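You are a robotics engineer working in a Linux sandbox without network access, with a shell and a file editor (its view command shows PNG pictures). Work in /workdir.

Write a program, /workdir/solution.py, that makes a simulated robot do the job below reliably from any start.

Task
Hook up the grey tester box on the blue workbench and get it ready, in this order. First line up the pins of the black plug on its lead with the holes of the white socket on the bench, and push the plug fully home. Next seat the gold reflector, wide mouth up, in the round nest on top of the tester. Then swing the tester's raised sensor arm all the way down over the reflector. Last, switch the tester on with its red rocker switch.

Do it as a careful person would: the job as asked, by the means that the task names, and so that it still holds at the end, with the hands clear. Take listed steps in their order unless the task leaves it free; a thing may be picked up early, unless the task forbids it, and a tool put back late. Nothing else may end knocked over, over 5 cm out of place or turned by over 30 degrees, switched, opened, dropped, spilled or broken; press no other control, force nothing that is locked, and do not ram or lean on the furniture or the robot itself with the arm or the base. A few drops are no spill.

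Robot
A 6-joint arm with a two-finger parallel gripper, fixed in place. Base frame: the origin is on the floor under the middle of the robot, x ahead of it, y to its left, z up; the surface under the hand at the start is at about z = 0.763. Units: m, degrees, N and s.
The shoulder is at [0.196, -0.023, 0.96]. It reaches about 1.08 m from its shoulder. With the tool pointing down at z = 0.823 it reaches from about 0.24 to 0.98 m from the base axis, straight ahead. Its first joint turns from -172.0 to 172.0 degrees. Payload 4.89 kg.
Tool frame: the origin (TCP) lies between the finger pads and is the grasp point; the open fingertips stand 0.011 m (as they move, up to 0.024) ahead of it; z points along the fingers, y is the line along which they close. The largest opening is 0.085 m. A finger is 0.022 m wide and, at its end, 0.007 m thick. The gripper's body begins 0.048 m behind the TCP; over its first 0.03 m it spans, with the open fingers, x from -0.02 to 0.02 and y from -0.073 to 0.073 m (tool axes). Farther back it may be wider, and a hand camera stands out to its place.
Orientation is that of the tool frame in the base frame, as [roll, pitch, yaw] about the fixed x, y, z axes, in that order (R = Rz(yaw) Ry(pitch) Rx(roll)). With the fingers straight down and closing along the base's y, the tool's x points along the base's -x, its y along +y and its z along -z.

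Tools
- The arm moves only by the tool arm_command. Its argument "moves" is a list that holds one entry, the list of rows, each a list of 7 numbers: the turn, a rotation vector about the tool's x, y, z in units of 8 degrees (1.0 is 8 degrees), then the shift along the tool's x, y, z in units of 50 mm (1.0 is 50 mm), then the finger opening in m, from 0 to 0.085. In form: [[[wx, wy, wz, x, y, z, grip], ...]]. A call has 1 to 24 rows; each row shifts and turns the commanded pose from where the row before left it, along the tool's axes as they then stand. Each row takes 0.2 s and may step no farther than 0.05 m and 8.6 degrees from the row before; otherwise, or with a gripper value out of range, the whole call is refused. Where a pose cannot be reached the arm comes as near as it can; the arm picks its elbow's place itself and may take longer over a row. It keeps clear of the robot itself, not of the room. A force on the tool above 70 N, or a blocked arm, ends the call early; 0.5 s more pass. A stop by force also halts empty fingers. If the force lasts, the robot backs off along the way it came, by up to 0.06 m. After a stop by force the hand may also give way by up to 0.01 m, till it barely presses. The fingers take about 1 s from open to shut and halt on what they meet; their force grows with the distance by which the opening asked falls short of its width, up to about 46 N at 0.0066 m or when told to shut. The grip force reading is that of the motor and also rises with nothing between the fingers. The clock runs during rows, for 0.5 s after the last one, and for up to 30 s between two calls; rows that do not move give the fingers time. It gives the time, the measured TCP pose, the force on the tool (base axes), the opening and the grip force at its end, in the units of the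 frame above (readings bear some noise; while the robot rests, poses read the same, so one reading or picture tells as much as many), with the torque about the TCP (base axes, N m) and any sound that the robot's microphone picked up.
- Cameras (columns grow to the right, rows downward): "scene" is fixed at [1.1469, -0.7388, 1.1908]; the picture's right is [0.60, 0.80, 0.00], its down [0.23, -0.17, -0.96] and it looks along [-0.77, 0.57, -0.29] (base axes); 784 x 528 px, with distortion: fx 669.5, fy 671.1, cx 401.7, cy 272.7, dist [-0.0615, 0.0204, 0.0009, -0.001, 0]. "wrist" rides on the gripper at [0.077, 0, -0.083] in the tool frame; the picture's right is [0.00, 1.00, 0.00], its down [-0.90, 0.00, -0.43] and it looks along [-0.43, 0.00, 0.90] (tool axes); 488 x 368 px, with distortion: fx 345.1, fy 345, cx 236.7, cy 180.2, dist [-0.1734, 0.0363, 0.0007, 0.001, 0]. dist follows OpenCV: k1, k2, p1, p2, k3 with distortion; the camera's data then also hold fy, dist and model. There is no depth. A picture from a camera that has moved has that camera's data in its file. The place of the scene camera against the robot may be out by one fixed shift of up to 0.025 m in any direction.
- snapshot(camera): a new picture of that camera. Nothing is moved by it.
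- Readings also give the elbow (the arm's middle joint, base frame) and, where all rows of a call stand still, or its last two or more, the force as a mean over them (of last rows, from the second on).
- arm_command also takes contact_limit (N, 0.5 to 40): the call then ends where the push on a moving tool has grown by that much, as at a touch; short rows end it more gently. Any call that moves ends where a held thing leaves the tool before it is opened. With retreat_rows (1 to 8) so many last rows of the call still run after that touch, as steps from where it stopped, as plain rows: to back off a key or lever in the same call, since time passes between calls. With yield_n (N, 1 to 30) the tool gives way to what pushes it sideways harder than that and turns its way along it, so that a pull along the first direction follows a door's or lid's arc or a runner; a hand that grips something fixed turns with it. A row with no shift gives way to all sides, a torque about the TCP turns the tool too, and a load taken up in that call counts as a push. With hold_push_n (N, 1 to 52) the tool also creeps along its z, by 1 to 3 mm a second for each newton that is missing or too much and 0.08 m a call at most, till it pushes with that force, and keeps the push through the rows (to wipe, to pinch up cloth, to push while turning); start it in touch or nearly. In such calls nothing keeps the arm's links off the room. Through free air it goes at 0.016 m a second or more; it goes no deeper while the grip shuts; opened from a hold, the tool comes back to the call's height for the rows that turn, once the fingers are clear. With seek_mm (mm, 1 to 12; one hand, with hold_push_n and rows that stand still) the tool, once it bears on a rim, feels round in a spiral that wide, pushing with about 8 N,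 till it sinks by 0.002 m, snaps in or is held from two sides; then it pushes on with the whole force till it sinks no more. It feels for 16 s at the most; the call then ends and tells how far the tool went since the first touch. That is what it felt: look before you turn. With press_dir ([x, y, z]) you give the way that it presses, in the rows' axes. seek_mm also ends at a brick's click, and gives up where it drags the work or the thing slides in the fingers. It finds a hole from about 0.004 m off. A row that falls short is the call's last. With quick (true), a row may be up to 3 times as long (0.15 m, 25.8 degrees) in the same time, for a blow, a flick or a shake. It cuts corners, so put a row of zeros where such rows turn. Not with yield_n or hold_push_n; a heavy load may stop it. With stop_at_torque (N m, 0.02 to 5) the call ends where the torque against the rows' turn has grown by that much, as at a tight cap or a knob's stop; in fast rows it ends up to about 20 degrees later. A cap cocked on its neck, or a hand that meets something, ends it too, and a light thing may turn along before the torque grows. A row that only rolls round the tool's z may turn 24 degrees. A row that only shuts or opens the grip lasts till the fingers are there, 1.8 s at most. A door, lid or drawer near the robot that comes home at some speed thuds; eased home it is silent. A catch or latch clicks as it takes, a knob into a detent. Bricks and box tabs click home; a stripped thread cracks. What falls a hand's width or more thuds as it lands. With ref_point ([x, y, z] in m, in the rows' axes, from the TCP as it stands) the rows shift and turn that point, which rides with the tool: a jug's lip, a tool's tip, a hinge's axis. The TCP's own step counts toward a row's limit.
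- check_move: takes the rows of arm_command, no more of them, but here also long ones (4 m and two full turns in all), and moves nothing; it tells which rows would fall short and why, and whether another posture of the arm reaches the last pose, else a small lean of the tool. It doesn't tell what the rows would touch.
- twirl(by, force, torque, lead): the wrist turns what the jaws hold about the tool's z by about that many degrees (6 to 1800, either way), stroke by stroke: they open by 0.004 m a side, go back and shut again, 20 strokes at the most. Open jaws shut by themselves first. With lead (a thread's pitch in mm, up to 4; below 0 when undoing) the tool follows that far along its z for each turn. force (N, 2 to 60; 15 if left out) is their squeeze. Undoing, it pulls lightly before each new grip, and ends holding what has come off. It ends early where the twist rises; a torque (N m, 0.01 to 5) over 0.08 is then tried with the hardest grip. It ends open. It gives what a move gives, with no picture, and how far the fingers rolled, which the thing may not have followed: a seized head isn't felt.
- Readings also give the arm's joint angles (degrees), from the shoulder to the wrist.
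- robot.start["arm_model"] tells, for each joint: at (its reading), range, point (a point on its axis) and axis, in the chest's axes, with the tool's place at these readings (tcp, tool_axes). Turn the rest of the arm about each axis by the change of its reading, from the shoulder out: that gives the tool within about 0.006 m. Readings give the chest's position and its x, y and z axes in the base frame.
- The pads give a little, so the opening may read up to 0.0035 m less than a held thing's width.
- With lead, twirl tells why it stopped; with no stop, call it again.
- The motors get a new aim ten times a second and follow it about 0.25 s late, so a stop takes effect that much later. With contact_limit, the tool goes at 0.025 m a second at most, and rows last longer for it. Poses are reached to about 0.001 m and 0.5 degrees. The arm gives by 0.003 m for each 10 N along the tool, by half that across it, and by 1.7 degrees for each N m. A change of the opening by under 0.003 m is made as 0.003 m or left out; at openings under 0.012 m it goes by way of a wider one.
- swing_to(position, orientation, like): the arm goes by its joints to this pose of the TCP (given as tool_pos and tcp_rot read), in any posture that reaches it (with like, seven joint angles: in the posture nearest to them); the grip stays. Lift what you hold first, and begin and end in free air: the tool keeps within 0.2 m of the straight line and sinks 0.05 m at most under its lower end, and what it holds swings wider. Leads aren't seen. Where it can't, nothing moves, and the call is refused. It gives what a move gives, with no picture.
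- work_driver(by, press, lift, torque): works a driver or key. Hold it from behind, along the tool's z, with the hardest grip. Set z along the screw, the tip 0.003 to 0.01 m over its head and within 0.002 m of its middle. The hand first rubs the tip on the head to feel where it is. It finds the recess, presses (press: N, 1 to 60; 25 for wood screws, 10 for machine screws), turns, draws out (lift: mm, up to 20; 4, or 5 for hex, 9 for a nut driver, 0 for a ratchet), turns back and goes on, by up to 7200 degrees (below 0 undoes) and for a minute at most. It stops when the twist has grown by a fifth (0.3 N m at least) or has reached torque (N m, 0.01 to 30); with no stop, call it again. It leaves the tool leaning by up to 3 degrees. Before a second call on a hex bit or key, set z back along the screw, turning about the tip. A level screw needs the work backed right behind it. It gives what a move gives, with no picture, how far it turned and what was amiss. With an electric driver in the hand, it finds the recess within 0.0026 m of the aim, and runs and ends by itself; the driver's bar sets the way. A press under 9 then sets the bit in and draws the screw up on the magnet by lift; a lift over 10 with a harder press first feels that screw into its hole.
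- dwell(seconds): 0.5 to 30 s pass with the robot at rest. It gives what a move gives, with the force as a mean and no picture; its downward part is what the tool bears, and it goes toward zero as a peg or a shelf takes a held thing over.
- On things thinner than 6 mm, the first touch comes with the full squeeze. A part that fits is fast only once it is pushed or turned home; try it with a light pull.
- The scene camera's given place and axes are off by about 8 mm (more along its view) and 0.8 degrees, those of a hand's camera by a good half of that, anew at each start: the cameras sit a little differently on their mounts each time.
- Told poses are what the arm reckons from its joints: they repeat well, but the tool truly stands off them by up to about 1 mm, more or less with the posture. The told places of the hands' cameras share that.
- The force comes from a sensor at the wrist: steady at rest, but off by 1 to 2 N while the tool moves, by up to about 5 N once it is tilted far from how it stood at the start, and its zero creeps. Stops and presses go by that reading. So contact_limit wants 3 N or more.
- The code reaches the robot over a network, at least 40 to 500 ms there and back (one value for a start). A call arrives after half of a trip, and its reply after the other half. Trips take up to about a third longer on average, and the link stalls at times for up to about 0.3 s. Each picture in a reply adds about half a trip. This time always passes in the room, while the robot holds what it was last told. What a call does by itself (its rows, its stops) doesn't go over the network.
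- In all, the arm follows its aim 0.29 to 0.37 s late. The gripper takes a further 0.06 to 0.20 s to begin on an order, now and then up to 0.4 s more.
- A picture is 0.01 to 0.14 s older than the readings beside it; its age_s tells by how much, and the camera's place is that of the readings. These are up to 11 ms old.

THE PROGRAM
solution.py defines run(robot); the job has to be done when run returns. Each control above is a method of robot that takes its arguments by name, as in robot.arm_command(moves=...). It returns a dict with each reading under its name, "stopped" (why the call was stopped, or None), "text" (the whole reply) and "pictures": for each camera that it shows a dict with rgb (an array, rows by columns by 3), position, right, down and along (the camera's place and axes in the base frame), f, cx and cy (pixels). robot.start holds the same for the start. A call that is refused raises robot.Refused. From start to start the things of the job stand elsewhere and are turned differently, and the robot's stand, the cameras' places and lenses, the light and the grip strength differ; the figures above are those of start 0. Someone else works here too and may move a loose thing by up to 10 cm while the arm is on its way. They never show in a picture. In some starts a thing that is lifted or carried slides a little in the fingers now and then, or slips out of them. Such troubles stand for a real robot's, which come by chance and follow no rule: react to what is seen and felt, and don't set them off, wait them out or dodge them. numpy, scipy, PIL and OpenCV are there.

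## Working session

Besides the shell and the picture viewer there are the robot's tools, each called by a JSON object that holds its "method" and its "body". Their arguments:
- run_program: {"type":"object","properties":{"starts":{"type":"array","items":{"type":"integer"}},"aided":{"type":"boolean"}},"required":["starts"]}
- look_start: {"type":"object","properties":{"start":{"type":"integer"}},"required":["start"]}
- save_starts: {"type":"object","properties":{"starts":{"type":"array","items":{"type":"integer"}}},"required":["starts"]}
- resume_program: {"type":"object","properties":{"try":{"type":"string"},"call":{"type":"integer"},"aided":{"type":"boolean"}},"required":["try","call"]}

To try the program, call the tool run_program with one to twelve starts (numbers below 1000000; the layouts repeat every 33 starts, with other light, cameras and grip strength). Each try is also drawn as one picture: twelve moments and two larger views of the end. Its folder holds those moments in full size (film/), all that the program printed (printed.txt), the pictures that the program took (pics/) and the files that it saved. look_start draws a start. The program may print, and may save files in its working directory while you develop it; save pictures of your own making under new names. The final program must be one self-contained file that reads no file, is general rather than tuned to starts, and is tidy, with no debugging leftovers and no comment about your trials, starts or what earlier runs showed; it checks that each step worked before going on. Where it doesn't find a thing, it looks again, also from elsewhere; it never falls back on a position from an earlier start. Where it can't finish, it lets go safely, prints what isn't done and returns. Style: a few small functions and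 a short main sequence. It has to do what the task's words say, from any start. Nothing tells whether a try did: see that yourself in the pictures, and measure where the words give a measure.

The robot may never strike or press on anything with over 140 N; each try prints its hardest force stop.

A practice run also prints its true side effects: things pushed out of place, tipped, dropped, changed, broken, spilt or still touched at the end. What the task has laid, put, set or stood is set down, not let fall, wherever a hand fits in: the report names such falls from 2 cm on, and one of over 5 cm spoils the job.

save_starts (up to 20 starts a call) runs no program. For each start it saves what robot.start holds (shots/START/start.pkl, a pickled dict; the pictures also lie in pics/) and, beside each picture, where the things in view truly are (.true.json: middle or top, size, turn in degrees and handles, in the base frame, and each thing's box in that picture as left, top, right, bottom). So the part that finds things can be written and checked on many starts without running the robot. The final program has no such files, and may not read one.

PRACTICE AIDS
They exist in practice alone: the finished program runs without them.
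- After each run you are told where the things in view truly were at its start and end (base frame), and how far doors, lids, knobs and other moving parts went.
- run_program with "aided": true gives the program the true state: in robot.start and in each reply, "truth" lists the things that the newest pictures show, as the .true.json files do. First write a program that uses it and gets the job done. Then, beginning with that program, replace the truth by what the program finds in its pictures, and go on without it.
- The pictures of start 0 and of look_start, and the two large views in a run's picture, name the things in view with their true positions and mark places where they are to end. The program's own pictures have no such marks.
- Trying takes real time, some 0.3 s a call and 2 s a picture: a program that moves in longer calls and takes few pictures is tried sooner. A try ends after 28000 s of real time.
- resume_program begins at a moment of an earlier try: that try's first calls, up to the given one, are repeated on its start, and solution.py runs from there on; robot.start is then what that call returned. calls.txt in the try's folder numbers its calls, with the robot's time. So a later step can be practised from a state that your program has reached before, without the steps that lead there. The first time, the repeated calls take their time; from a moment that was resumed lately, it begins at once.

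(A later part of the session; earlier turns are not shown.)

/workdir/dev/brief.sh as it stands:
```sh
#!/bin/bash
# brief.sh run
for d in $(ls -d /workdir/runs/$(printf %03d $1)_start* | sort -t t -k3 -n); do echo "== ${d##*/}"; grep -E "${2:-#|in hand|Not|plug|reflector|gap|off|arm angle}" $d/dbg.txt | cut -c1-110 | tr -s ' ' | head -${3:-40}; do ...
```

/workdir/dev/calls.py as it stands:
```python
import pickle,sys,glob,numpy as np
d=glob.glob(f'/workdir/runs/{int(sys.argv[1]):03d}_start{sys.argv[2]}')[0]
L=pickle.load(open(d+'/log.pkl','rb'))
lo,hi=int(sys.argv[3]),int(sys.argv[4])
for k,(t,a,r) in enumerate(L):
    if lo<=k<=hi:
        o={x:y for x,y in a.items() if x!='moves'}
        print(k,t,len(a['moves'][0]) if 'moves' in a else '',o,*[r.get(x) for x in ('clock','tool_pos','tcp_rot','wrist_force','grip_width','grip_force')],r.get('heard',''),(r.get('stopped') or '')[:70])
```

{"method": "run_program", "body": {"starts": [83,84,85,104,106,108]}}

```text
start 83: the program ran to its end; ended at 296 s after 138 calls; force stops 1, the hardest at 91 N; side effects: none; picture: runs/024_start83/film.png
truly, at the start (base frame, m): tester plug middle [0.747, -0.173, 0.776], turned 68.0 degrees; socket middle [0.866, -0.066, 0.782], turned 49.0 degrees; gold reflector middle [0.535, -0.18, 0.775], turned 42.0 degrees; tester nest top [0.619, -0.441, 0.796], turned 49.0 degrees; sensor arm middle [0.573, -0.309, 0.904], turned to 120.0 degrees (shut 0.0, open 120.0); power switch middle [0.713, -0.424, 0.802], turned to -12.0 degrees (shut -12.0, open 12.0); reflector middle [0.371, -0.605, 0.779], turned -139.0 degrees; reflector middle [0.313, -0.676, 0.779], turned -115.0 degrees; frosted lens middle [0.452, -0.499, 0.757], turned 49.0 degrees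; reflector middle [0.435, -0.666, 0.779], turned -176.0 degrees; black lens tray middle [0.483, -0.529, 0.76], turned 46.0 degrees; grey work tray middle [0.35, -0.704, 0.766], turned 51.0 degrees; reflector middle [0.259, -0.743, 0.779], turned 112.0 degrees; reflector middle [0.384, -0.729, 0.779], turned 78.0 degrees; frosted lens middle [0.516, -0.56, 0.757], turned 49.0 degrees
truly, at the end (base frame, m): tester plug middle [0.866, -0.066, 0.799], turned 49.0 degrees; socket middle [0.866, -0.066, 0.782], turned 49.0 degrees; gold reflector middle [0.618, -0.442, 0.82], turned -173.0 degrees; tester nest top [0.619, -0.441, 0.796], turned 49.0 degrees; sensor arm middle [0.621, -0.42, 0.904], turned to -0.0 degrees (shut 0.0, open 120.0); power switch middle [0.714, -0.425, 0.802], turned to 12.0 degrees (shut -12.0, open 12.0); test button middle [0.741, -0.392, 0.801], slid to -0.0 (shut 0.0, open 0.003); ink pad middle [0.818, -0.495, 0.759], turned 49.0 degrees; tester lead middle [0.747, -0.175, 0.772]; count button middle [0.925, -0.367, 0.791], slid to -0.0 (shut 0.0, open 0.003); frosted lens middle [0.516, -0.56, 0.757], turned 49.0 degrees; rubber stamp middle [0.936, -0.465, 0.79], turned 49.0 degrees; black lens tray middle [0.483, -0.529, 0.76], turned 46.0 degrees; frosted lens middle [0.452, -0.499, 0.757], turned 49.0 degrees; bagged clear lens middle [0.631, -0.73, 0.766], turned 134.0 degrees; lens bag middle [0.614, -0.73, 0.762]
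truly, parts that move: sensor arm turns from 0 (shut) to 120 (open) degrees: 120 at the start, -0 to 120 on the way, -0 at the end; power switch turns from -12 (shut) to 12 (open) degrees: -12 at the start, -12 to 12 on the way, 12 at the end; test button slides from 0 (shut) to 3 (open) mm: -0 at the start, -0 to -0 on the way, -0 at the end; count button slides from 0 (shut) to 3 (open) mm: -0 at the start, -0 to -0 on the way, -0 at the end; reset button slides from 0 (shut) to 3 (open) mm: -0 at the start, -0 to -0 on the way, -0 at the end; bench scale tare button slides from 0 (shut) to 2 (open) mm: -0 at the start, -0 to -0 on the way, -0 at the end

start 84: the program ran to its end; ended at 254 s after 114 calls; force stops 0; side effects: none; picture: runs/024_start84/film.png
truly, at the start (base frame, m): tester plug middle [0.548, -0.269, 0.792], turned 167.0 degrees; socket middle [0.794, -0.172, 0.799], turned 41.0 degrees; gold reflector middle [0.222, -0.31, 0.791], turned -164.0 degrees; tester nest top [0.497, -0.51, 0.813], turned 41.0 degrees; sensor arm middle [0.47, -0.373, 0.921], turned to 120.0 degrees (shut 0.0, open 120.0); power switch middle [0.593, -0.505, 0.818], turned to -12.0 degrees (shut -12.0, open 12.0); reflector middle [0.229, -0.638, 0.795], turned -147.0 degrees; reflector middle [0.162, -0.7, 0.795], turned -123.0 degrees; frosted lens middle [0.324, -0.544, 0.773], turned 41.0 degrees; reflector middle [0.284, -0.707, 0.795], turned 177.0 degrees; black lens tray middle [0.351, -0.577, 0.777], turned 38.0 degrees; grey work tray middle [0.195, -0.733, 0.783], turned 43.0 degrees; reflector middle [0.225, -0.762, 0.795], turned 70.0 degrees; frosted lens middle [0.379, -0.613, 0.773], turned 41.0 degrees; reflector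 middle [0.099, -0.759, 0.795], turned 104.0 degrees; reflector middle [0.157, -0.825, 0.795], turned -135.0 degrees
truly, at the end (base frame, m): tester plug middle [0.794, -0.173, 0.816], turned 41.0 degrees; socket middle [0.794, -0.172, 0.799], turned 41.0 degrees; gold reflector middle [0.496, -0.508, 0.836], turned 109.0 degrees; tester nest top [0.497, -0.51, 0.813], turned 41.0 degrees; sensor arm middle [0.503, -0.489, 0.921], turned to -0.0 degrees (shut 0.0, open 120.0); power switch middle [0.594, -0.506, 0.818], turned to 12.0 degrees (shut -12.0, open 12.0); test button middle [0.625, -0.478, 0.817], slid to -0.0 (shut 0.0, open 0.003); ink pad middle [0.687, -0.59, 0.776], turned 41.0 degrees; tester lead middle [0.663, -0.264, 0.788]; count button middle [0.811, -0.478, 0.807], slid to -0.0 (shut 0.0, open 0.003); frosted lens middle [0.379, -0.613, 0.773], turned 41.0 degrees; reset button middle [0.838, -0.455, 0.807], slid to -0.0 (shut 0.0, open 0.003); black lens tray middle [0.351, -0.577, 0.777], turned 38.0 degrees; rubber stamp middle [0.808, -0.577, 0.807], turned 41.0 degrees; frosted lens middle [0.324, -0.544, 0.773], turned 41.0 degrees; bagged clear lens middle [0.469, -0.797, 0.782], turned 126.0 degrees
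truly, parts that move: sensor arm turns from 0 (shut) to 120 (open) degrees: 120 at the start, -0 to 120 on the way, -0 at the end; power switch turns from -12 (shut) to 12 (open) degrees: -12 at the start, -12 to 12 on the way, 12 at the end; test button slides from 0 (shut) to 3 (open) mm: -0 at the start, -0 to -0 on the way, -0 at the end; reset button slides from 0 (shut) to 3 (open) mm: -0 at the start, -0 to -0 on the way, -0 at the end; bench scale tare button slides from 0 (shut) to 2 (open) mm: -0 at the start, -0 to -0 on the way, -0 at the end; count button slides from 0 (shut) to 3 (open) mm: -0 at the start, -0 to -0 on the way, -0 at the end

start 85: the program ran to its end; ended at 200 s after 103 calls; force stops 0; side effects: none; picture: runs/024_start85/film.png
truly, at the start (base frame, m): tester plug middle [0.674, -0.172, 0.792], turned -45.0 degrees; socket middle [0.838, -0.132, 0.798], turned 43.0 degrees; gold reflector middle [0.306, -0.36, 0.791], turned 140.0 degrees; tester nest top [0.55, -0.477, 0.812], turned 43.0 degrees; sensor arm middle [0.519, -0.341, 0.92], turned to 120.0 degrees (shut 0.0, open 120.0); power switch middle [0.645, -0.47, 0.818], turned to -12.0 degrees (shut -12.0, open 12.0); tester lead middle [0.603, -0.23, 0.781]; test button middle [0.677, -0.442, 0.817], slid to -0.0 (shut 0.0, open 0.003); frosted lens middle [0.378, -0.515, 0.773], turned 43.0 degrees; black lens tray middle [0.405, -0.549, 0.776], turned 40.0 degrees; frosted lens middle [0.434, -0.583, 0.773], turned 43.0 degrees
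truly, at the end (base frame, m): tester plug middle [0.838, -0.132, 0.815], turned 42.0 degrees; socket middle [0.838, -0.132, 0.798], turned 43.0 degrees; gold reflector middle [0.55, -0.476, 0.836], turned 5.0 degrees; tester nest top [0.55, -0.477, 0.812], turned 43.0 degrees; sensor arm middle [0.555, -0.456, 0.92], turned to -0.0 degrees (shut 0.0, open 120.0); power switch middle [0.646, -0.471, 0.818], turned to 12.0 degrees (shut -12.0, open 12.0); test button middle [0.677, -0.442, 0.817], slid to -0.0 (shut 0.0, open 0.003); ink pad middle [0.742, -0.553, 0.775], turned 43.0 degrees; tester lead middle [0.701, -0.224, 0.795]; count button middle [0.863, -0.437, 0.807], slid to -0.0 (shut 0.0, open 0.003); reset button middle [0.889, -0.413, 0.807], slid to -0.0 (shut 0.0, open 0.003); black lens tray middle [0.405, -0.549, 0.776], turned 40.0 degrees; rubber stamp middle [0.863, -0.536, 0.806], turned 43.0 degrees; frosted lens middle [0.378, -0.515, 0.773], turned 43.0 degrees; bench scale middle [0.993, -0.301, 0.776], turned 39.0 degrees
truly, parts that move: sensor arm turns from 0 (shut) to 120 (open) degrees: 120 at the start, -0 to 120 on the way, -0 at the end; power switch turns from -12 (shut) to 12 (open) degrees: -12 at the start, -12 to 12 on the way, 12 at the end; test button slides from 0 (shut) to 3 (open) mm: -0 at the start, -0 to -0 on the way, -0 at the end; count button slides from 0 (shut) to 3 (open) mm: -0 at the start, -0 to -0 on the way, -0 at the end; reset button slides from 0 (shut) to 3 (open) mm: -0 at the start, -0 to -0 on the way, -0 at the end; bench scale tare button slides from 0 (shut) to 2 (open) mm: -0 at the start, -0 to -0 on the way, -0 at the end

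start 104: the program ran to its end; ended at 232 s after 112 calls; force stops 0; side effects: none; picture: runs/024_start104/film.png
truly, at the start (base frame, m): tester plug middle [0.713, -0.179, 0.775], turned 58.0 degrees; socket middle [0.812, -0.193, 0.782], turned 44.0 degrees; gold reflector middle [0.333, -0.296, 0.774], turned 144.0 degrees; tester nest top [0.531, -0.543, 0.796], turned 44.0 degrees; sensor arm middle [0.497, -0.408, 0.903], turned to 120.0 degrees (shut 0.0, open 120.0); power switch middle [0.626, -0.535, 0.801], turned to -12.0 degrees (shut -12.0, open 12.0); reflector middle [0.269, -0.684, 0.778], turned -145.0 degrees; frosted lens middle [0.359, -0.585, 0.756], turned 44.0 degrees
truly, at the end (base frame, m): tester plug middle [0.812, -0.193, 0.798], turned 44.0 degrees; socket middle [0.812, -0.193, 0.782], turned 44.0 degrees; gold reflector middle [0.531, -0.542, 0.819], turned 9.0 degrees; tester nest top [0.531, -0.543, 0.796], turned 44.0 degrees; sensor arm middle [0.535, -0.522, 0.903], turned to -0.0 degrees (shut 0.0, open 120.0); power switch middle [0.627, -0.536, 0.801], turned to 12.0 degrees (shut -12.0, open 12.0); test button middle [0.657, -0.506, 0.8], slid to -0.0 (shut 0.0, open 0.003); ink pad middle [0.724, -0.615, 0.759], turned 44.0 degrees; tester lead middle [0.681, -0.289, 0.775]; count button middle [0.842, -0.498, 0.79], slid to -0.0 (shut 0.0, open 0.003); frosted lens middle [0.417, -0.651, 0.756], turned 44.0 degrees; reset button middle [0.869, -0.473, 0.79], slid to -0.0 (shut 0.0, open 0.003); rubber stamp middle [0.844, -0.597, 0.789], turned 44.0 degrees; black lens tray middle [0.387, -0.617, 0.759], turned 41.0 degrees; frosted lens middle [0.359, -0.585, 0.756], turned 44.0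 degrees; lens bag middle [0.499, -0.831, 0.761]
truly, parts that move: sensor arm turns from 0 (shut) to 120 (open) degrees: 120 at the start, -0 to 120 on the way, -0 at the end; power switch turns from -12 (shut) to 12 (open) degrees: -12 at the start, -12 to 12 on the way, 12 at the end; test button slides from 0 (shut) to 3 (open) mm: -0 at the start, -0 to -0 on the way, -0 at the end; reset button slides from 0 (shut) to 3 (open) mm: -0 at the start, -0 to -0 on the way, -0 at the end; count button slides from 0 (shut) to 3 (open) mm: -0 at the start, -0 to -0 on the way, -0 at the end; bench scale tare button slides from 0 (shut) to 2 (open) mm: -0 at the start, -0 to -0 on the way, -0 at the end

start 106: the program ran to its end; ended at 221 s after 117 calls; force stops 0; side effects: none; picture: runs/024_start106/film.png
truly, at the start (base frame, m): tester plug middle [0.599, -0.269, 0.783], turned -82.0 degrees; socket middle [0.835, -0.133, 0.791], turned 46.0 degrees; gold reflector middle [0.187, -0.355, 0.783], turned -5.0 degrees; tester nest top [0.571, -0.496, 0.805], turned 46.0 degrees; sensor arm middle [0.531, -0.362, 0.913], turned to 120.0 degrees (shut 0.0, open 120.0); power switch middle [0.666, -0.483, 0.81], turned to -12.0 degrees (shut -12.0, open 12.0); reflector middle [0.317, -0.649, 0.787], turned -142.0 degrees; frosted lens middle [0.402, -0.546, 0.765], turned 46.0 degrees; reflector middle [0.255, -0.718, 0.787], turned -118.0 degrees
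truly, at the end (base frame, m): tester plug middle [0.834, -0.133, 0.809], turned 46.0 degrees; socket middle [0.835, -0.133, 0.791], turned 46.0 degrees; gold reflector middle [0.572, -0.496, 0.828], turned 161.0 degrees; tester nest top [0.571, -0.496, 0.805], turned 46.0 degrees; sensor arm middle [0.575, -0.475, 0.913], turned to -0.0 degrees (shut 0.0, open 120.0); power switch middle [0.667, -0.484, 0.81], turned to 12.0 degrees (shut -12.0, open 12.0); test button middle [0.695, -0.453, 0.809], slid to -0.0 (shut 0.0, open 0.003); ink pad middle [0.767, -0.559, 0.768], turned 46.0 degrees; tester lead middle [0.704, -0.23, 0.796]; count button middle [0.88, -0.436, 0.799], slid to -0.0 (shut 0.0, open 0.003); frosted lens middle [0.463, -0.61, 0.765], turned 46.0 degrees; rubber stamp middle [0.887, -0.534, 0.799], turned 46.0 degrees; black lens tray middle [0.432, -0.578, 0.769], turned 43.0 degrees; frosted lens middle [0.402, -0.546, 0.765], turned 46.0 degrees; bagged clear lens middle [0.571, -0.785, 0.774], turned 131.0 degrees; lens bag middle [0.554, -0.785, 0.77]
truly, parts that move: sensor arm turns from 0 (shut) to 120 (open) degrees: 120 at the start, -0 to 120 on the way, -0 at the end; power switch turns from -12 (shut) to 12 (open) degrees: -12 at the start, -12 to 12 on the way, 12 at the end; test button slides from 0 (shut) to 3 (open) mm: -0 at the start, -0 to -0 on the way, -0 at the end; count button slides from 0 (shut) to 3 (open) mm: -0 at the start, -0 to -0 on the way, -0 at the end; reset button slides from 0 (shut) to 3 (open) mm: -0 at the start, -0 to -0 on the way, -0 at the end; bench scale tare button slides from 0 (shut) to 2 (open) mm: -0 at the start, -0 to -0 on the way, -0 at the end

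start 108: the program ran to its end; ended at 230 s after 114 calls; force stops 0; side effects: none; picture: runs/024_start108/film.png
truly, at the start (base frame, m): tester plug middle [0.767, -0.189, 0.78], turned 47.0 degrees; socket middle [0.818, -0.124, 0.787], turned 48.0 degrees; gold reflector middle [0.176, -0.421, 0.779], turned 37.0 degrees; tester nest top [0.567, -0.496, 0.801], turned 48.0 degrees; sensor arm middle [0.522, -0.363, 0.908], turned to 120.0 degrees (shut 0.0, open 120.0); power switch middle [0.661, -0.479, 0.806], turned to -12.0 degrees (shut -12.0, open 12.0); tester lead middle [0.655, -0.253, 0.768]
truly, at the end (base frame, m): tester plug middle [0.818, -0.124, 0.803], turned 48.0 degrees; socket middle [0.818, -0.124, 0.787], turned 48.0 degrees; gold reflector middle [0.568, -0.495, 0.824], turned -159.0 degrees; tester nest top [0.567, -0.496, 0.801], turned 48.0 degrees; sensor arm middle [0.569, -0.474, 0.908], turned to -0.0 degrees (shut 0.0, open 120.0); power switch middle [0.662, -0.48, 0.806], turned to 12.0 degrees (shut -12.0, open 12.0); test button middle [0.689, -0.448, 0.805], slid to -0.0 (shut 0.0, open 0.003); ink pad middle [0.765, -0.552, 0.764], turned 48.0 degrees; tester lead middle [0.696, -0.23, 0.779]; count button middle [0.874, -0.425, 0.795], slid to -0.0 (shut 0.0, open 0.003); frosted lens middle [0.462, -0.613, 0.761], turned 48.0 degrees; reset button middle [0.898, -0.398, 0.795], slid to -0.0 (shut 0.0, open 0.003); rubber stamp middle [0.883, -0.524, 0.795], turned 48.0 degrees; black lens tray middle [0.43, -0.581, 0.765], turned 45.0 degrees; frosted lens middle [0.399, -0.551, 0.761], turned 48.0 degrees; bagged clear lens middle [0.575, -0.784, 0.77], turned 133.0 degrees
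truly, parts that move: sensor arm turns from 0 (shut) to 120 (open) degrees: 120 at the start, -0 to 120 on the way, -0 at the end; power switch turns from -12 (shut) to 12 (open) degrees: -12 at the start, -12 to 12 on the way, 12 at the end; test button slides from 0 (shut) to 3 (open) mm: -0 at the start, -0 to -0 on the way, -0 at the end; count button slides from 0 (shut) to 3 (open) mm: -0 at the start, -0 to -0 on the way, -0 at the end; reset button slides from 0 (shut) to 3 (open) mm: -0 at the start, -0 to -0 on the way, -0 at the end; bench scale tare button slides from 0 (shut) to 2 (open) mm: -0 at the start, -0 to -0 on the way, -0 at the end
```

```bash
cd /workdir; dev/brief.sh 24 "#|best_fit|_pose|plug_gap|seated|pick|Not|measure|angle|home" 60 | sed -E 's/\[[^]]*\] yaw [-0-9.]+ //' | awk '/^==/{printf "\n%s\n",$0; next}{printf "%s |",$0}'
```

```text
== 024_start83
 16 measure_tester True | 20 sensor_arm_angle 119.5000 | 28 measure_socket True | 37 best_fit tilt 0.5 0.9148 | 37 plug_pose tilt 0.5 | 43 pick True width 0.0360 | 45 best_fit tilt 1.9 0.9474 | 55 best_fit tilt 0.9 0.8212 | 55 plug_gap -0.0001 | 55 press_plug_home True | 64 best_fit tilt 1.4 0.9151 | 64 reflector_pose tilt 1.4 | 71 pick True width 0.0745 | 75 #75 stopped in row 11: the force on the tool passed its limit at 91 N (the readings are from after the s | 87 best_fit tilt 1.7 0.9179 | 87 reflector_pose tilt 1.7 | 94 pick True width 0.0734 |114 reflector_seated True |130 sensor_arm_angle 0.0000 |
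== 024_start84
 20 measure_tester True | 24 sensor_arm_angle 120.0000 | 32 measure_socket True | 41 best_fit tilt 3.0 0.7948 | 41 plug_pose tilt 3.0 | 47 pick True width 0.0360 | 49 best_fit tilt 3.3 0.8259 | 59 best_fit tilt 0.7 0.9068 | 59 plug_gap -0.0001 | 59 press_plug_home True | 68 best_fit tilt 0.3 0.9165 | 68 reflector_pose tilt 0.3 | 75 pick True width 0.0736 | 91 reflector_seated True |106 sensor_arm_angle 0.0000 |
== 024_start85
 8 measure_tester True | 12 sensor_arm_angle 119.5000 | 20 measure_socket True | 29 best_fit tilt 10.6 0.4761 | 29 plug_pose tilt 4.3 | 35 pick True width 0.0360 | 37 best_fit tilt 5.1 0.8184 | 47 best_fit tilt 0.4 0.9077 | 47 plug_gap -0.0005 | 47 press_plug_home True | 56 best_fit tilt 1.0 0.9366 | 56 reflector_pose tilt 1.0 | 63 pick True width 0.0744 | 79 reflector_seated True | 94 sensor_arm_angle 0.0000 |
== 024_start104
 18 measure_tester True | 22 sensor_arm_angle 120.0000 | 30 measure_socket True | 39 best_fit tilt 3.4 0.9003 | 39 plug_pose tilt 3.4 | 45 pick True width 0.0360 | 47 best_fit tilt 3.2 0.9486 | 57 best_fit tilt 0.4 0.8849 | 57 plug_gap -0.0005 | 57 press_plug_home True | 66 best_fit tilt 0.8 0.8954 | 66 reflector_pose tilt 0.8 | 73 pick True width 0.0744 | 89 reflector_seated True |104 sensor_arm_angle 0.0000 |
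== 024_start106
 22 measure_tester True | 26 sensor_arm_angle 120.0000 | 34 measure_socket True | 43 best_fit tilt 16.9 0.7974 | 43 plug_pose tilt 16.9 | 49 pick True width 0.0360 | 51 best_fit tilt 0.8 0.8517 | 61 best_fit tilt 0.9 0.9254 | 61 plug_gap 0.0006 | 61 press_plug_home True | 70 best_fit tilt 0.8 0.8894 | 70 reflector_pose tilt 0.8 | 77 pick True width 0.0736 | 93 reflector_seated True |108 sensor_arm_angle 0.0000 |
== 024_start108
 18 measure_tester True | 22 sensor_arm_angle 120.0000 | 30 measure_socket True | 39 best_fit tilt 1.5 0.9232 | 39 plug_pose tilt 1.5 | 45 pick True width 0.0360 | 47 best_fit tilt 0.6 0.9349 | 57 best_fit tilt 0.2 0.9301 | 57 plug_gap -0.0003 | 57 press_plug_home True | 66 best_fit tilt 0.5 0.9116 | 66 reflector_pose tilt 0.5 | 73 pick True width 0.0742 | 90 reflector_seated True |105 sensor_arm_angle 0.0000 |
```

```bash
cd /workdir/dev; ls; wc -l main.py; python calls.py 24 83 66 82
```

```text
base.py
base2.py
brief.sh
calls.py
core.py
data.py
false_sock.npy
m0.png
m1.png
m2.png
m3.png
m4.png
main.py
main_v1.py
main_v2.py
main_v3.py
main_v4.py
marks.py
mont.py
mounts.pkl
plugfit.py
replay.py
scene0.png
scene12.png
scene18.png
scene6.png
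show.py
smoke.py
t1.py
t10.py
t11.py
t12.py
t13.py
t14.py
t15.py
t16.py
t17.py
t18.py
t19.py
t1b.py
t2.py
t20.py
t21.py
t22.py
t23.py
t24.py
t25.py
t26.py
t27.py
t28.py
t29.py
t3.py
t4.py
t5.py
t6.py
t7.py
t8.py
t9.py
tab.py
trace.py
wrap.py
wrapdrop.py
wrapmove.py
wrapresume.py
wrapresume2.py
wrist.png
1138 main.py
66 arm_command 1 {} 141.2 [0.5636, -0.1307, 0.9957] [180.0, 0.0, 65.1] [-0.2, 0.4, 0.2] 0.0853 0.2  
67 arm_command 24 {} 147.0 [0.5343, -0.1804, 0.9441] [179.7, 0.1, -126.5] [-0.4, 0.2, 0.7] 0.0853 0.2  
68 arm_command 4 {} 148.8 [0.5339, -0.1796, 0.8455] [179.8, 0.1, -126.6] [-0.2, 0.0, 0.0] 0.0853 0.0  
69 snapshot  {'camera': 'wrist'} None None None None None None  
70 arm_command 12 {'contact_limit': 6} 152.7 [0.5352, -0.1803, 0.7921] [179.7, 0.1, -126.1] [-0.5, 0.4, 0.1] 0.0853 0.1  
71 arm_command 1 {} 155.1 [0.5353, -0.1803, 0.7928] [-179.8, 0.1, -126.1] [-0.7, 0.3, 3.3] 0.0745 53.3  
72 check_move 14 {} None None None None None None  
73 check_move 15 {} None None None None None None  
74 arm_command 24 {} 162.3 [0.5427, -0.2839, 0.8664] [-178.6, 1.3, 77.8] [3.2, 5.1, 1.0] 0.0745 53.0  
75 arm_command 14 {} 165.3 [0.5664, -0.3667, 0.8606] [178.0, -0.1, 37.3] [-4.8, 0.9, -2.9] 0.0741 50.7  stopped in row 11: the force on the tool passed its limit at 91 N (the
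76 arm_command 23 {'contact_limit': 4} 166.7 [0.5665, -0.3668, 0.86] [178.1, -0.4, 37.2] [-6.1, 0.8, -0.7] 0.0741 51.2  stopped in row 3: the force on the tool changed by as much as was aske
77 arm_command 1 {} 169.1 [0.5637, -0.3645, 0.8559] [178.3, -0.5, 36.6] [-11.9, 8.9, -5.6] 0.0836 0.1  
78 arm_command 6 {} 171.2 [0.5663, -0.3645, 0.92] [178.7, 0.1, 38.1] [-0.4, -0.2, -0.1] 0.0853 0.1  
79 arm_command 1 {} 172.4 [0.5663, -0.3646, 0.9199] [178.7, 0.1, 38.1] [-0.5, -0.4, -0.5] 0.0853 0.1  
80 arm_command 16 {} 176.6 [0.4958, -0.2883, 1.0945] [180.0, 0.4, 132.4] [-0.3, -0.3, -0.5] 0.0853 0.0  
81 snapshot  {'camera': 'wrist'} None None None None None None  
82 arm_command 11 {} 180.3 [0.4764, -0.3715, 0.9953] [179.7, -0.3, -149.1] [-0.2, -0.1, 0.6] 0.0853 0.0  
```

```bash
cd /workdir/dev; sed -n 1,420p main.py
```

```text
"""Get the beam tester ready: plug it in, seat the gold reflector, swing the sensor arm, switch on.

Lengths are metres and angles degrees. A pose is (place, axes) in the base frame.
The wrist camera's mount is calibrated on the tester's marks and the socket's holes; the plug,
the reflector and the sensor head are found by fitting their outlines to the pictures.
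"""
import itertools

import cv2
import numpy as np
from scipy import ndimage
from scipy.linalg import block_diag
from scipy.optimize import least_squares, minimize
from scipy.spatial.transform import Rotation

UP = np.array([0.0, 0.0, 1.0])
SHOULDER = np.array([0.06, 0.0, 0.96])
BENCH_ABOUT = 0.763
OPEN = 0.085
PLUG_OPENING = 0.046
TRIES = 6

# The tester, in its own axes: origin in the middle of the nest, x from the switch to the button.
TESTER_MARKS = np.array([[0.075, -0.0594, 0.0057], [0.117, -0.060, 0.0041], [0.0, 0.0, 0.0]])
TESTER_HEIGHT = 0.045
TESTER_BOX = (-0.048, -0.090, -TESTER_HEIGHT), (0.140, 0.070, 0.0)
TESTER_TOP = (-0.042, -0.084, 0.0), (0.134, 0.064, 0.0)
NEST_BOX = (-0.032, -0.032, 0.0), (0.032, 0.032, 0.013)
LEAD_OUTLET = np.array([0.140, 0.045, -0.025])
LEAD_LENGTH = 0.44
ROCKER_ON_END = np.array([0.075, -0.071, 0.0115])
DISPLAY_BOX = (0.072, -0.022, 0.002), (0.120, -0.006, 0.002)
POST = np.array([0.075, 0.0518, 0.0])
HEAD_TOP, KNOB_TOP = 0.116, 0.137

# The socket: origin between the holes, x through them.
SOCKET_HOLES = np.array([[0.0095, 0.0, 0.0], [-0.0095, 0.0, 0.0]])
SOCKET_BOX = (-0.048, -0.048, -0.042), (0.048, 0.048, 0.0)
CONDUIT_BOX = (0.048, -0.01, -0.042), (0.2, 0.01, -0.02)

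# The plug: origin in the middle of its body, pins along -z, lead along -x.
PLUG_HALF = np.array([0.0168, 0.0178, 0.015])
PIN_TIPS = np.array([0.0, 0.0, -0.034])

# The reflector: origin in the middle of its mouth, z out of the mouth.
REFLECTOR_FOOT = np.array([0.0, 0.0, -0.047])


class Unfinished(Exception):
    """A step of the job cannot be done."""


# ---------------------------------------------------------------- geometry

def unit(v):
    return v / np.linalg.norm(v, axis=-1, keepdims=True)


def rotation(vector):
    return Rotation.from_rotvec(vector).as_matrix()


def turn_of(axes):
    return Rotation.from_matrix(axes).as_rotvec()


def yawed(angle):
    return rotation(UP * np.radians(angle))


def heading(v):
    return np.degrees(np.arctan2(v[1], v[0]))


def wrapped(angle):
    return (angle + 180) % 360 - 180


def tilt(axes):
    return np.degrees(np.arccos(np.clip(axes[2, 2], -1, 1)))


def righted(axes, share=1.0):
    """These axes, turned by that share of the shortest way that makes their z upright."""
    return rotation(unit(np.cross(axes[:, 2], UP) + 1e-12) * np.radians(tilt(axes)) * share) @ axes


def facing(angle, lean=0.0):
    """The tool's axes with the fingers down, leant about their closing line, camera at this heading."""
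    return yawed(angle) @ np.diag([1.0, -1.0, -1.0]) @ rotation([0, np.radians(lean), 0])


def placed(pose, points):
    return pose[0] + np.asarray(points) @ pose[1].T


def local(pose, points):
    return (points - pose[0]) @ pose[1]


def shifted(pose, shift):
    return pose[0] + shift, pose[1]


def carried(held, start, goal):
    """The pose that `held` has after riding along from `start` to `goal`."""
    return placed(goal, local(start, held[0])), goal[1] @ start[1].T @ held[1]


def backed(pose, distance):
    return shifted(pose, -distance * pose[1][:, 2])


def circle(radius, z=0.0, count=36):
    t = np.linspace(0, 2 * np.pi, count, endpoint=False)
    return np.column_stack([radius * np.cos(t), radius * np.sin(t), np.full(count, z)])


def box_points(box, step=1.0):
    spans = [np.linspace(a, b, 2 + int(abs(b - a) / step)) for a, b in zip(*box)]
    return np.array(list(itertools.product(*spans)))


def box_distance(box, points):
    beyond = np.maximum(np.array(box[0]) - points, points - np.array(box[1]))
    return np.linalg.norm(np.maximum(beyond, 0), axis=-1) + np.minimum(beyond.max(-1), 0)


def level_grid(middle, half, step):
    span = np.arange(-round(half / step), round(half / step) + 1) * step
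    return middle + np.stack(np.meshgrid(span, span, [0.0], indexing="ij"), -1)[:, :, 0]


MOUTH = circle(0.0367, -0.0008, 60)
FOOT_HOLE = circle(0.0125, REFLECTOR_FOOT[2])

# A shape is the hull of equal balls: (their centres, their radius).
PLUG = box_points((0.005 - PLUG_HALF, PLUG_HALF - 0.005)), 0.005
BOWL = np.vstack([MOUTH, circle(0.029, -0.018), circle(0.0205, -0.036), circle(0.0145, -0.047)]), 0.0008
HEAD = np.vstack([circle(0.016, 0.094), circle(0.016, HEAD_TOP - 0.002)]), 0.002


# ---------------------------------------------------------------- the arm

def bearing(place):
    """The angle of the arm's first joint when the tool is at this place."""
    out = (place - SHOULDER)[:2]
    return heading(out) - np.degrees(np.arcsin(0.127 / max(np.linalg.norm(out), 0.2)))


def wrist_angle(pose):
    """The angle of the arm's last joint from the middle of its range."""
    return wrapped(heading(pose[1][:, 0]) - bearing(pose[0]) - 180)


def overreach(pose):
    """How far the wrist would lie beyond the arm's easy reach."""
    return max(np.linalg.norm(backed(pose, 0.242)[0] - SHOULDER) - 0.9, 0)


def in_reach(pose):
    """The pose, drawn back toward the shoulder if it lies too far out."""
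    return shifted(pose, -1.1 * overreach(pose) * unit((pose[0] - SHOULDER) * [1, 1, 0]))


def strain(pose):
    """A cost for poses at the end of the wrist's range or the arm's reach."""
    return 3 * max(abs(wrist_angle(pose)) - 155, 0) + 4000 * max(overreach(pose) - 0.01, 0)


def spin_between(start, goal):
    """The turn about the vertical from start to goal that stays in the wrist's range."""
    return wrist_angle(goal) - wrist_angle(start) + wrapped(bearing(goal[0]) - bearing(start[0]))


def path(stops, step):
    """Poses along straight legs through the stops, at most `step` and 8 degrees apart."""
    poses = []
    for start, goal in zip(stops, stops[1:]):
        shift, spin = goal[0] - start[0], spin_between(start, goal)
        lean = turn_of((yawed(spin) @ start[1]).T @ goal[1])
        turn = abs(spin) + np.degrees(np.linalg.norm(lean))
        count = int(np.ceil(max(np.linalg.norm(shift) / step, turn / 8, 1)))
        for t in np.arange(1, count + 1) / count:
            poses.append((start[0] + shift * t, yawed(spin * t) @ start[1] @ rotation(lean * t)))
    return poses


def tip_reach(opening):
    """How far the fingertips stand ahead of the grasp point."""
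    return 0.011 + 0.013 * (1 - (opening / OPEN) ** 2.5)


def finger_boxes(opening):
    y, z = opening / 2, tip_reach(opening)
    one = [((-0.011, y, z - 0.04), (0.011, y + 0.008, z)),
           ((-0.011, y, z - 0.04), (0.011, y + 0.018, z - 0.012)),
           ((-0.02, y, -0.05), (0.02, y + 0.032, z - 0.036))]
    return [np.array(box) * [1, side, 1] for box in one for side in (1, -1)]


def hand_points(opening):
    """Points all over the fingers, the gripper's body and the camera, in the tool's axes."""
    body = [((-0.02, -0.073, -0.08), (0.02, 0.073, -0.048)),
            ((-0.06, -0.04, -0.26), (0.04, 0.04, -0.07)),
            ((0.04, -0.02, -0.115), (0.105, 0.02, -0.062))]
    return np.vstack([box_points(box, 0.015) for box in finger_boxes(opening) + body])


class Hand:
    """The robot, moved by poses. `mount` is the calibration of its wrist camera."""

    def __init__(self, robot):
        self.robot, self.reading, self.opening = robot, robot.start, OPEN
        self.mount, self.sounds = np.zeros(6), ""
        eye = View(robot.start["pictures"]["wrist"], self.mount).pose
        self.eye, self.sight = local(self.pose, eye[0]), eye[1][:, 2] @ self.pose[1]

    @property
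    def pose(self):
        axes = Rotation.from_euler("xyz", self.reading["tcp_rot"], degrees=True).as_matrix()
        return np.array(self.reading["tool_pos"]), axes

    @property
    def width(self):
        return self.reading["grip_width"]

    @property
    def lost(self):
        """Whether the last move ended because a held thing left the fingers."""
        return "left the tool" in (self.reading["stopped"] or "")

    def rows(self, poses):
        """The turns and shifts that lead from the present pose through these."""
        return [[*np.degrees(turn_of(a[1].T @ b[1])) / 8, *local(a, b[0]) / 0.05]
                for a, b in zip([self.pose] + poses, poses)]

    def gripped(self, rows):
        return [[float(x) for x in row] + [self.opening] for row in rows]

    def send(self, rows, **options):
        """Run the rows; tell whether they ran to their end."""
        for first in range(0, len(rows), 24):
            self.reading = self.robot.arm_command(moves=[self.gripped(rows[first:first + 24])], **options)
            self.sounds += str(self.reading.get("heard"))
            if self.reading["stopped"] or "out of reach" in self.reading["text"]:
                return False
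        return True

    def reaches(self, stops):
        poses = path([self.pose, *stops], 0.05)
        rows = self.rows(poses[::-(len(poses) // 24 + 1)][::-1])
        return "fall short" not in self.robot.check_move(moves=[self.gripped(rows)])["text"]

    def cheapest(self, options):
        """Of (cost, stops) pairs, the cheapest stops that the arm can pass through."""
        ranked = [stops for _, stops in sorted(options, key=lambda option: option[0])]
        return next(filter(self.reaches, ranked[:30]), ranked[0])

    def move(self, *stops, step=0.035, **options):
        return self.send(self.rows(path([self.pose, *stops], step)) + [[0] * 6], **options)

    def rise(self, height):
        return self.move(shifted(self.pose, UP * height), step=0.02)

    def feel(self, shift, force):
        """Shift slowly; tell whether something stopped the tool with that force."""
        return not self.move(shifted(self.pose, shift), step=0.004, contact_limit=force)

    def push(self, force, **options):
        """Press straight down with this force."""
        self.send([[0] * 6] * 10, hold_push_n=force, press_dir=(-UP @ self.pose[1]).tolist(), **options)

    def grip(self, opening):
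        self.opening = opening
        self.send([[0] * 6])

    def let_go(self, opening):
        self.grip(opening)
        self.move(backed(self.pose, 0.06), step=0.015)

    def viewpoint(self, target, distance, side, lean=0.0):
        """The pose from which the camera, at heading `side`, looks at the target."""
        axes = facing(side, lean)
        return target - axes @ (self.eye + self.sight * distance), axes

    def view(self):
        """A new picture of the wrist camera, with the fingers masked."""
        view = View(self.robot.snapshot(camera="wrist")["pictures"]["wrist"], self.mount)
        view.hide([placed(self.pose, box_points(box)) for box in finger_boxes(self.width)])
        return view


# ---------------------------------------------------------------- pictures

class View:
    """A picture and its camera. Colours are relative to the bench's; hidden pixels are NaN."""

    def __init__(self, picture, mount):
        rgb = picture["rgb"].astype(np.float32) + 8
        self.rgb = rgb / self.bench_colour(rgb)
        axes = np.column_stack([picture[k] for k in ("right", "down", "along")])
        self.told = np.array(picture["position"]), Rotation.from_matrix(axes).as_matrix()
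        self.focal = np.array([picture["f"], picture.get("fy", picture["f"])])
        self.centre = np.array([picture["cx"], picture["cy"]])
        self.dist = np.array(picture.get("dist", np.zeros(5)), float)
        self.mount = mount

    @staticmethod
    def bench_colour(rgb):
        """The colour of the bluest part of the picture that is not in shadow."""
        pixels = rgb[::4, ::4].reshape(-1, 3)
        pixels = pixels[pixels[:, 1] > 0.6 * np.percentile(pixels[:, 1], 60)]
        blue = pixels[:, 1:].sum(1) / pixels[:, 0]
        return np.median(pixels[blue > 0.94 * np.percentile(blue, 80)], 0)

    @property
    def pose(self):
        return placed(self.told, self.mount[3:]), self.told[1] @ rotation(self.mount[:3])

    def project(self, points):
        q = local(self.pose, points)
        x, y = np.moveaxis(np.clip(q[..., :2] / np.maximum(q[..., 2:], 1e-3), -1.5, 1.5), -1, 0)
        k1, k2, p1, p2, k3 = self.dist
        r2 = x * x + y * y
        radial = 1 + r2 * (k1 + r2 * (k2 + r2 * k3))
        u = x * radial + 2 * p1 * x * y + p2 * (r2 + 2 * x * x)
        v = y * radial + 2 * p2 * x * y + p1 * (r2 + 2 * y * y)
        return np.stack([u, v], -1) * self.focal + self.centre

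    def at(self, points):
        """The colours shown at a table of points."""
        pixels = self.project(points).astype(np.float32)
        return cv2.remap(self.rgb, pixels, None, cv2.INTER_LINEAR, borderValue=(np.nan,) * 3)

    def cover(self, solids):
        """The pixels that these convex solids cover."""
        mask = np.zeros(self.rgb.shape[:2], np.uint8)
        for corners in solids:
            cv2.fillConvexPoly(mask, cv2.convexHull(np.int32(np.round(self.project(corners)))), 1)
        return cv2.dilate(mask, np.ones((3, 3))) > 0

    def hide(self, solids):
        self.rgb[self.cover(solids)] = np.nan


def blurred(image, sigma):
    seen = np.isfinite(image).astype(np.float32)
    total = cv2.GaussianBlur(np.nan_to_num(image), (0, 0), sigma)
    return np.where(seen > 0, total / (cv2.GaussianBlur(seen, (0, 0), sigma) + 1e-6), np.nan)


def disc(radius):
    return cv2.getStructuringElement(cv2.MORPH_ELLIPSE, (2 * int(radius) + 1,) * 2)


def peaks(score, spacing, least):
    """Cells where the score peaks, the highest first."""
    score = np.nan_to_num(score)
    tops = np.argwhere((score == ndimage.maximum_filter(score, int(spacing))) & (score > least))
    return sorted(map(tuple, tops), key=lambda cell: -score[cell])[:30]


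def spots(score, grid, radius, least, within=True):
    """Middles of the spots of about this radius that stand out in a score over a level grid."""
    size = radius / (grid[1, 0, 0] - grid[0, 0, 0])
    contrast = (blurred(score, size / 2) - blurred(score, size * 2)) * within
    found, reach = [], round(2 * size)
    for i, j in peaks(contrast, 3 * size, least):
        window = np.s_[max(i - reach, 0):i + reach + 1, max(j - reach, 0):j + reach + 1]
        patch = cv2.GaussianBlur(score[window], (0, 0), size / 6)
        if np.isfinite(patch).all():
            patch -= np.median(np.r_[patch[0], patch[-1], patch[:, 0], patch[:, -1]])
            weight = np.clip(patch / max(np.percentile(patch, 95), 1e-6) - 0.3, 1e-9, 0.3)
            found.append(np.tensordot(weight, grid[window], 2) / weight.sum())
    return found


def blobs(mask, grid, radius):
    """Middles of the free-standing blobs of about this radius in a mask over a level grid."""
    size = radius / (grid[1, 0, 0] - grid[0, 0, 0])
    solid = cv2.morphologyEx(np.float32(mask), cv2.MORPH_CLOSE, disc(0.15 * size))
    solid = cv2.morphologyEx(solid, cv2.MORPH_OPEN, disc(0.4 * size))
    score = cv2.GaussianBlur(solid, (0, 0), 0.6 * size) - cv2.GaussianBlur(solid, (0, 0), 1.5 * size)
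    return [grid[cell] for cell in peaks(score, 3 * size, 0.3)]


def tester_marks(view, grid):
    """The red, the green and the yellow spots in view."""
    r, g, b = np.moveaxis(np.log(view.at(grid)), -1, 0)
    return (spots(r - g, grid, 0.010, 0.15), spots(2 * g - r - b, grid, 0.008, 0.2),
            spots(r - b, grid, 0.006, 0.1))


def shows_tester(view, pose):
    """Whether the view shows a light top with a dark display at this pose."""
    top, glass = (view.at(placed(pose, box_points(box, 0.004))[None])[0] for box in (TESTER_TOP, DISPLAY_BOX))
    return np.mean(top[:, 0] > 1.25) > 0.45 and np.mean(glass[:, 1] < 0.45) > 0.25


def tester_in(view, grid):
    """The tester's pose, if its switch, button and lamp show in their pattern."""
    for found in map(np.array, itertools.product(*tester_marks(view, grid))):
        axes = yawed(heading(found[1] - found[2]) - heading(TESTER_MARKS[1]))
        pose = np.mean(found - TESTER_MARKS @ axes.T, 0), axes
        if np.abs(local(pose, found) - TESTER_MARKS)[:, :2].max() < 0.007 and shows_tester(view, pose):
            return pose
    return None


def shows_socket(view, holes):
    """Whether the view shows a plain white plate round these two holes, and darker in them."""
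    plate = view.at(holes.mean(0) + np.array([circle(r) for r in (0.002, 0.019, 0.032)])).reshape(-1, 3)
    red, _, blue = np.median(plate, 0)
    plain = np.mean(np.abs(np.log(plate[:, 0] / red)) < 0.25) > 0.9
    return plain and red > 1.4 and blue > 0.9 and view.at(holes[None])[..., 0].max() < 0.86 * red


def holes_in(view, grid):
    """The socket's two holes, if they are in view."""
```

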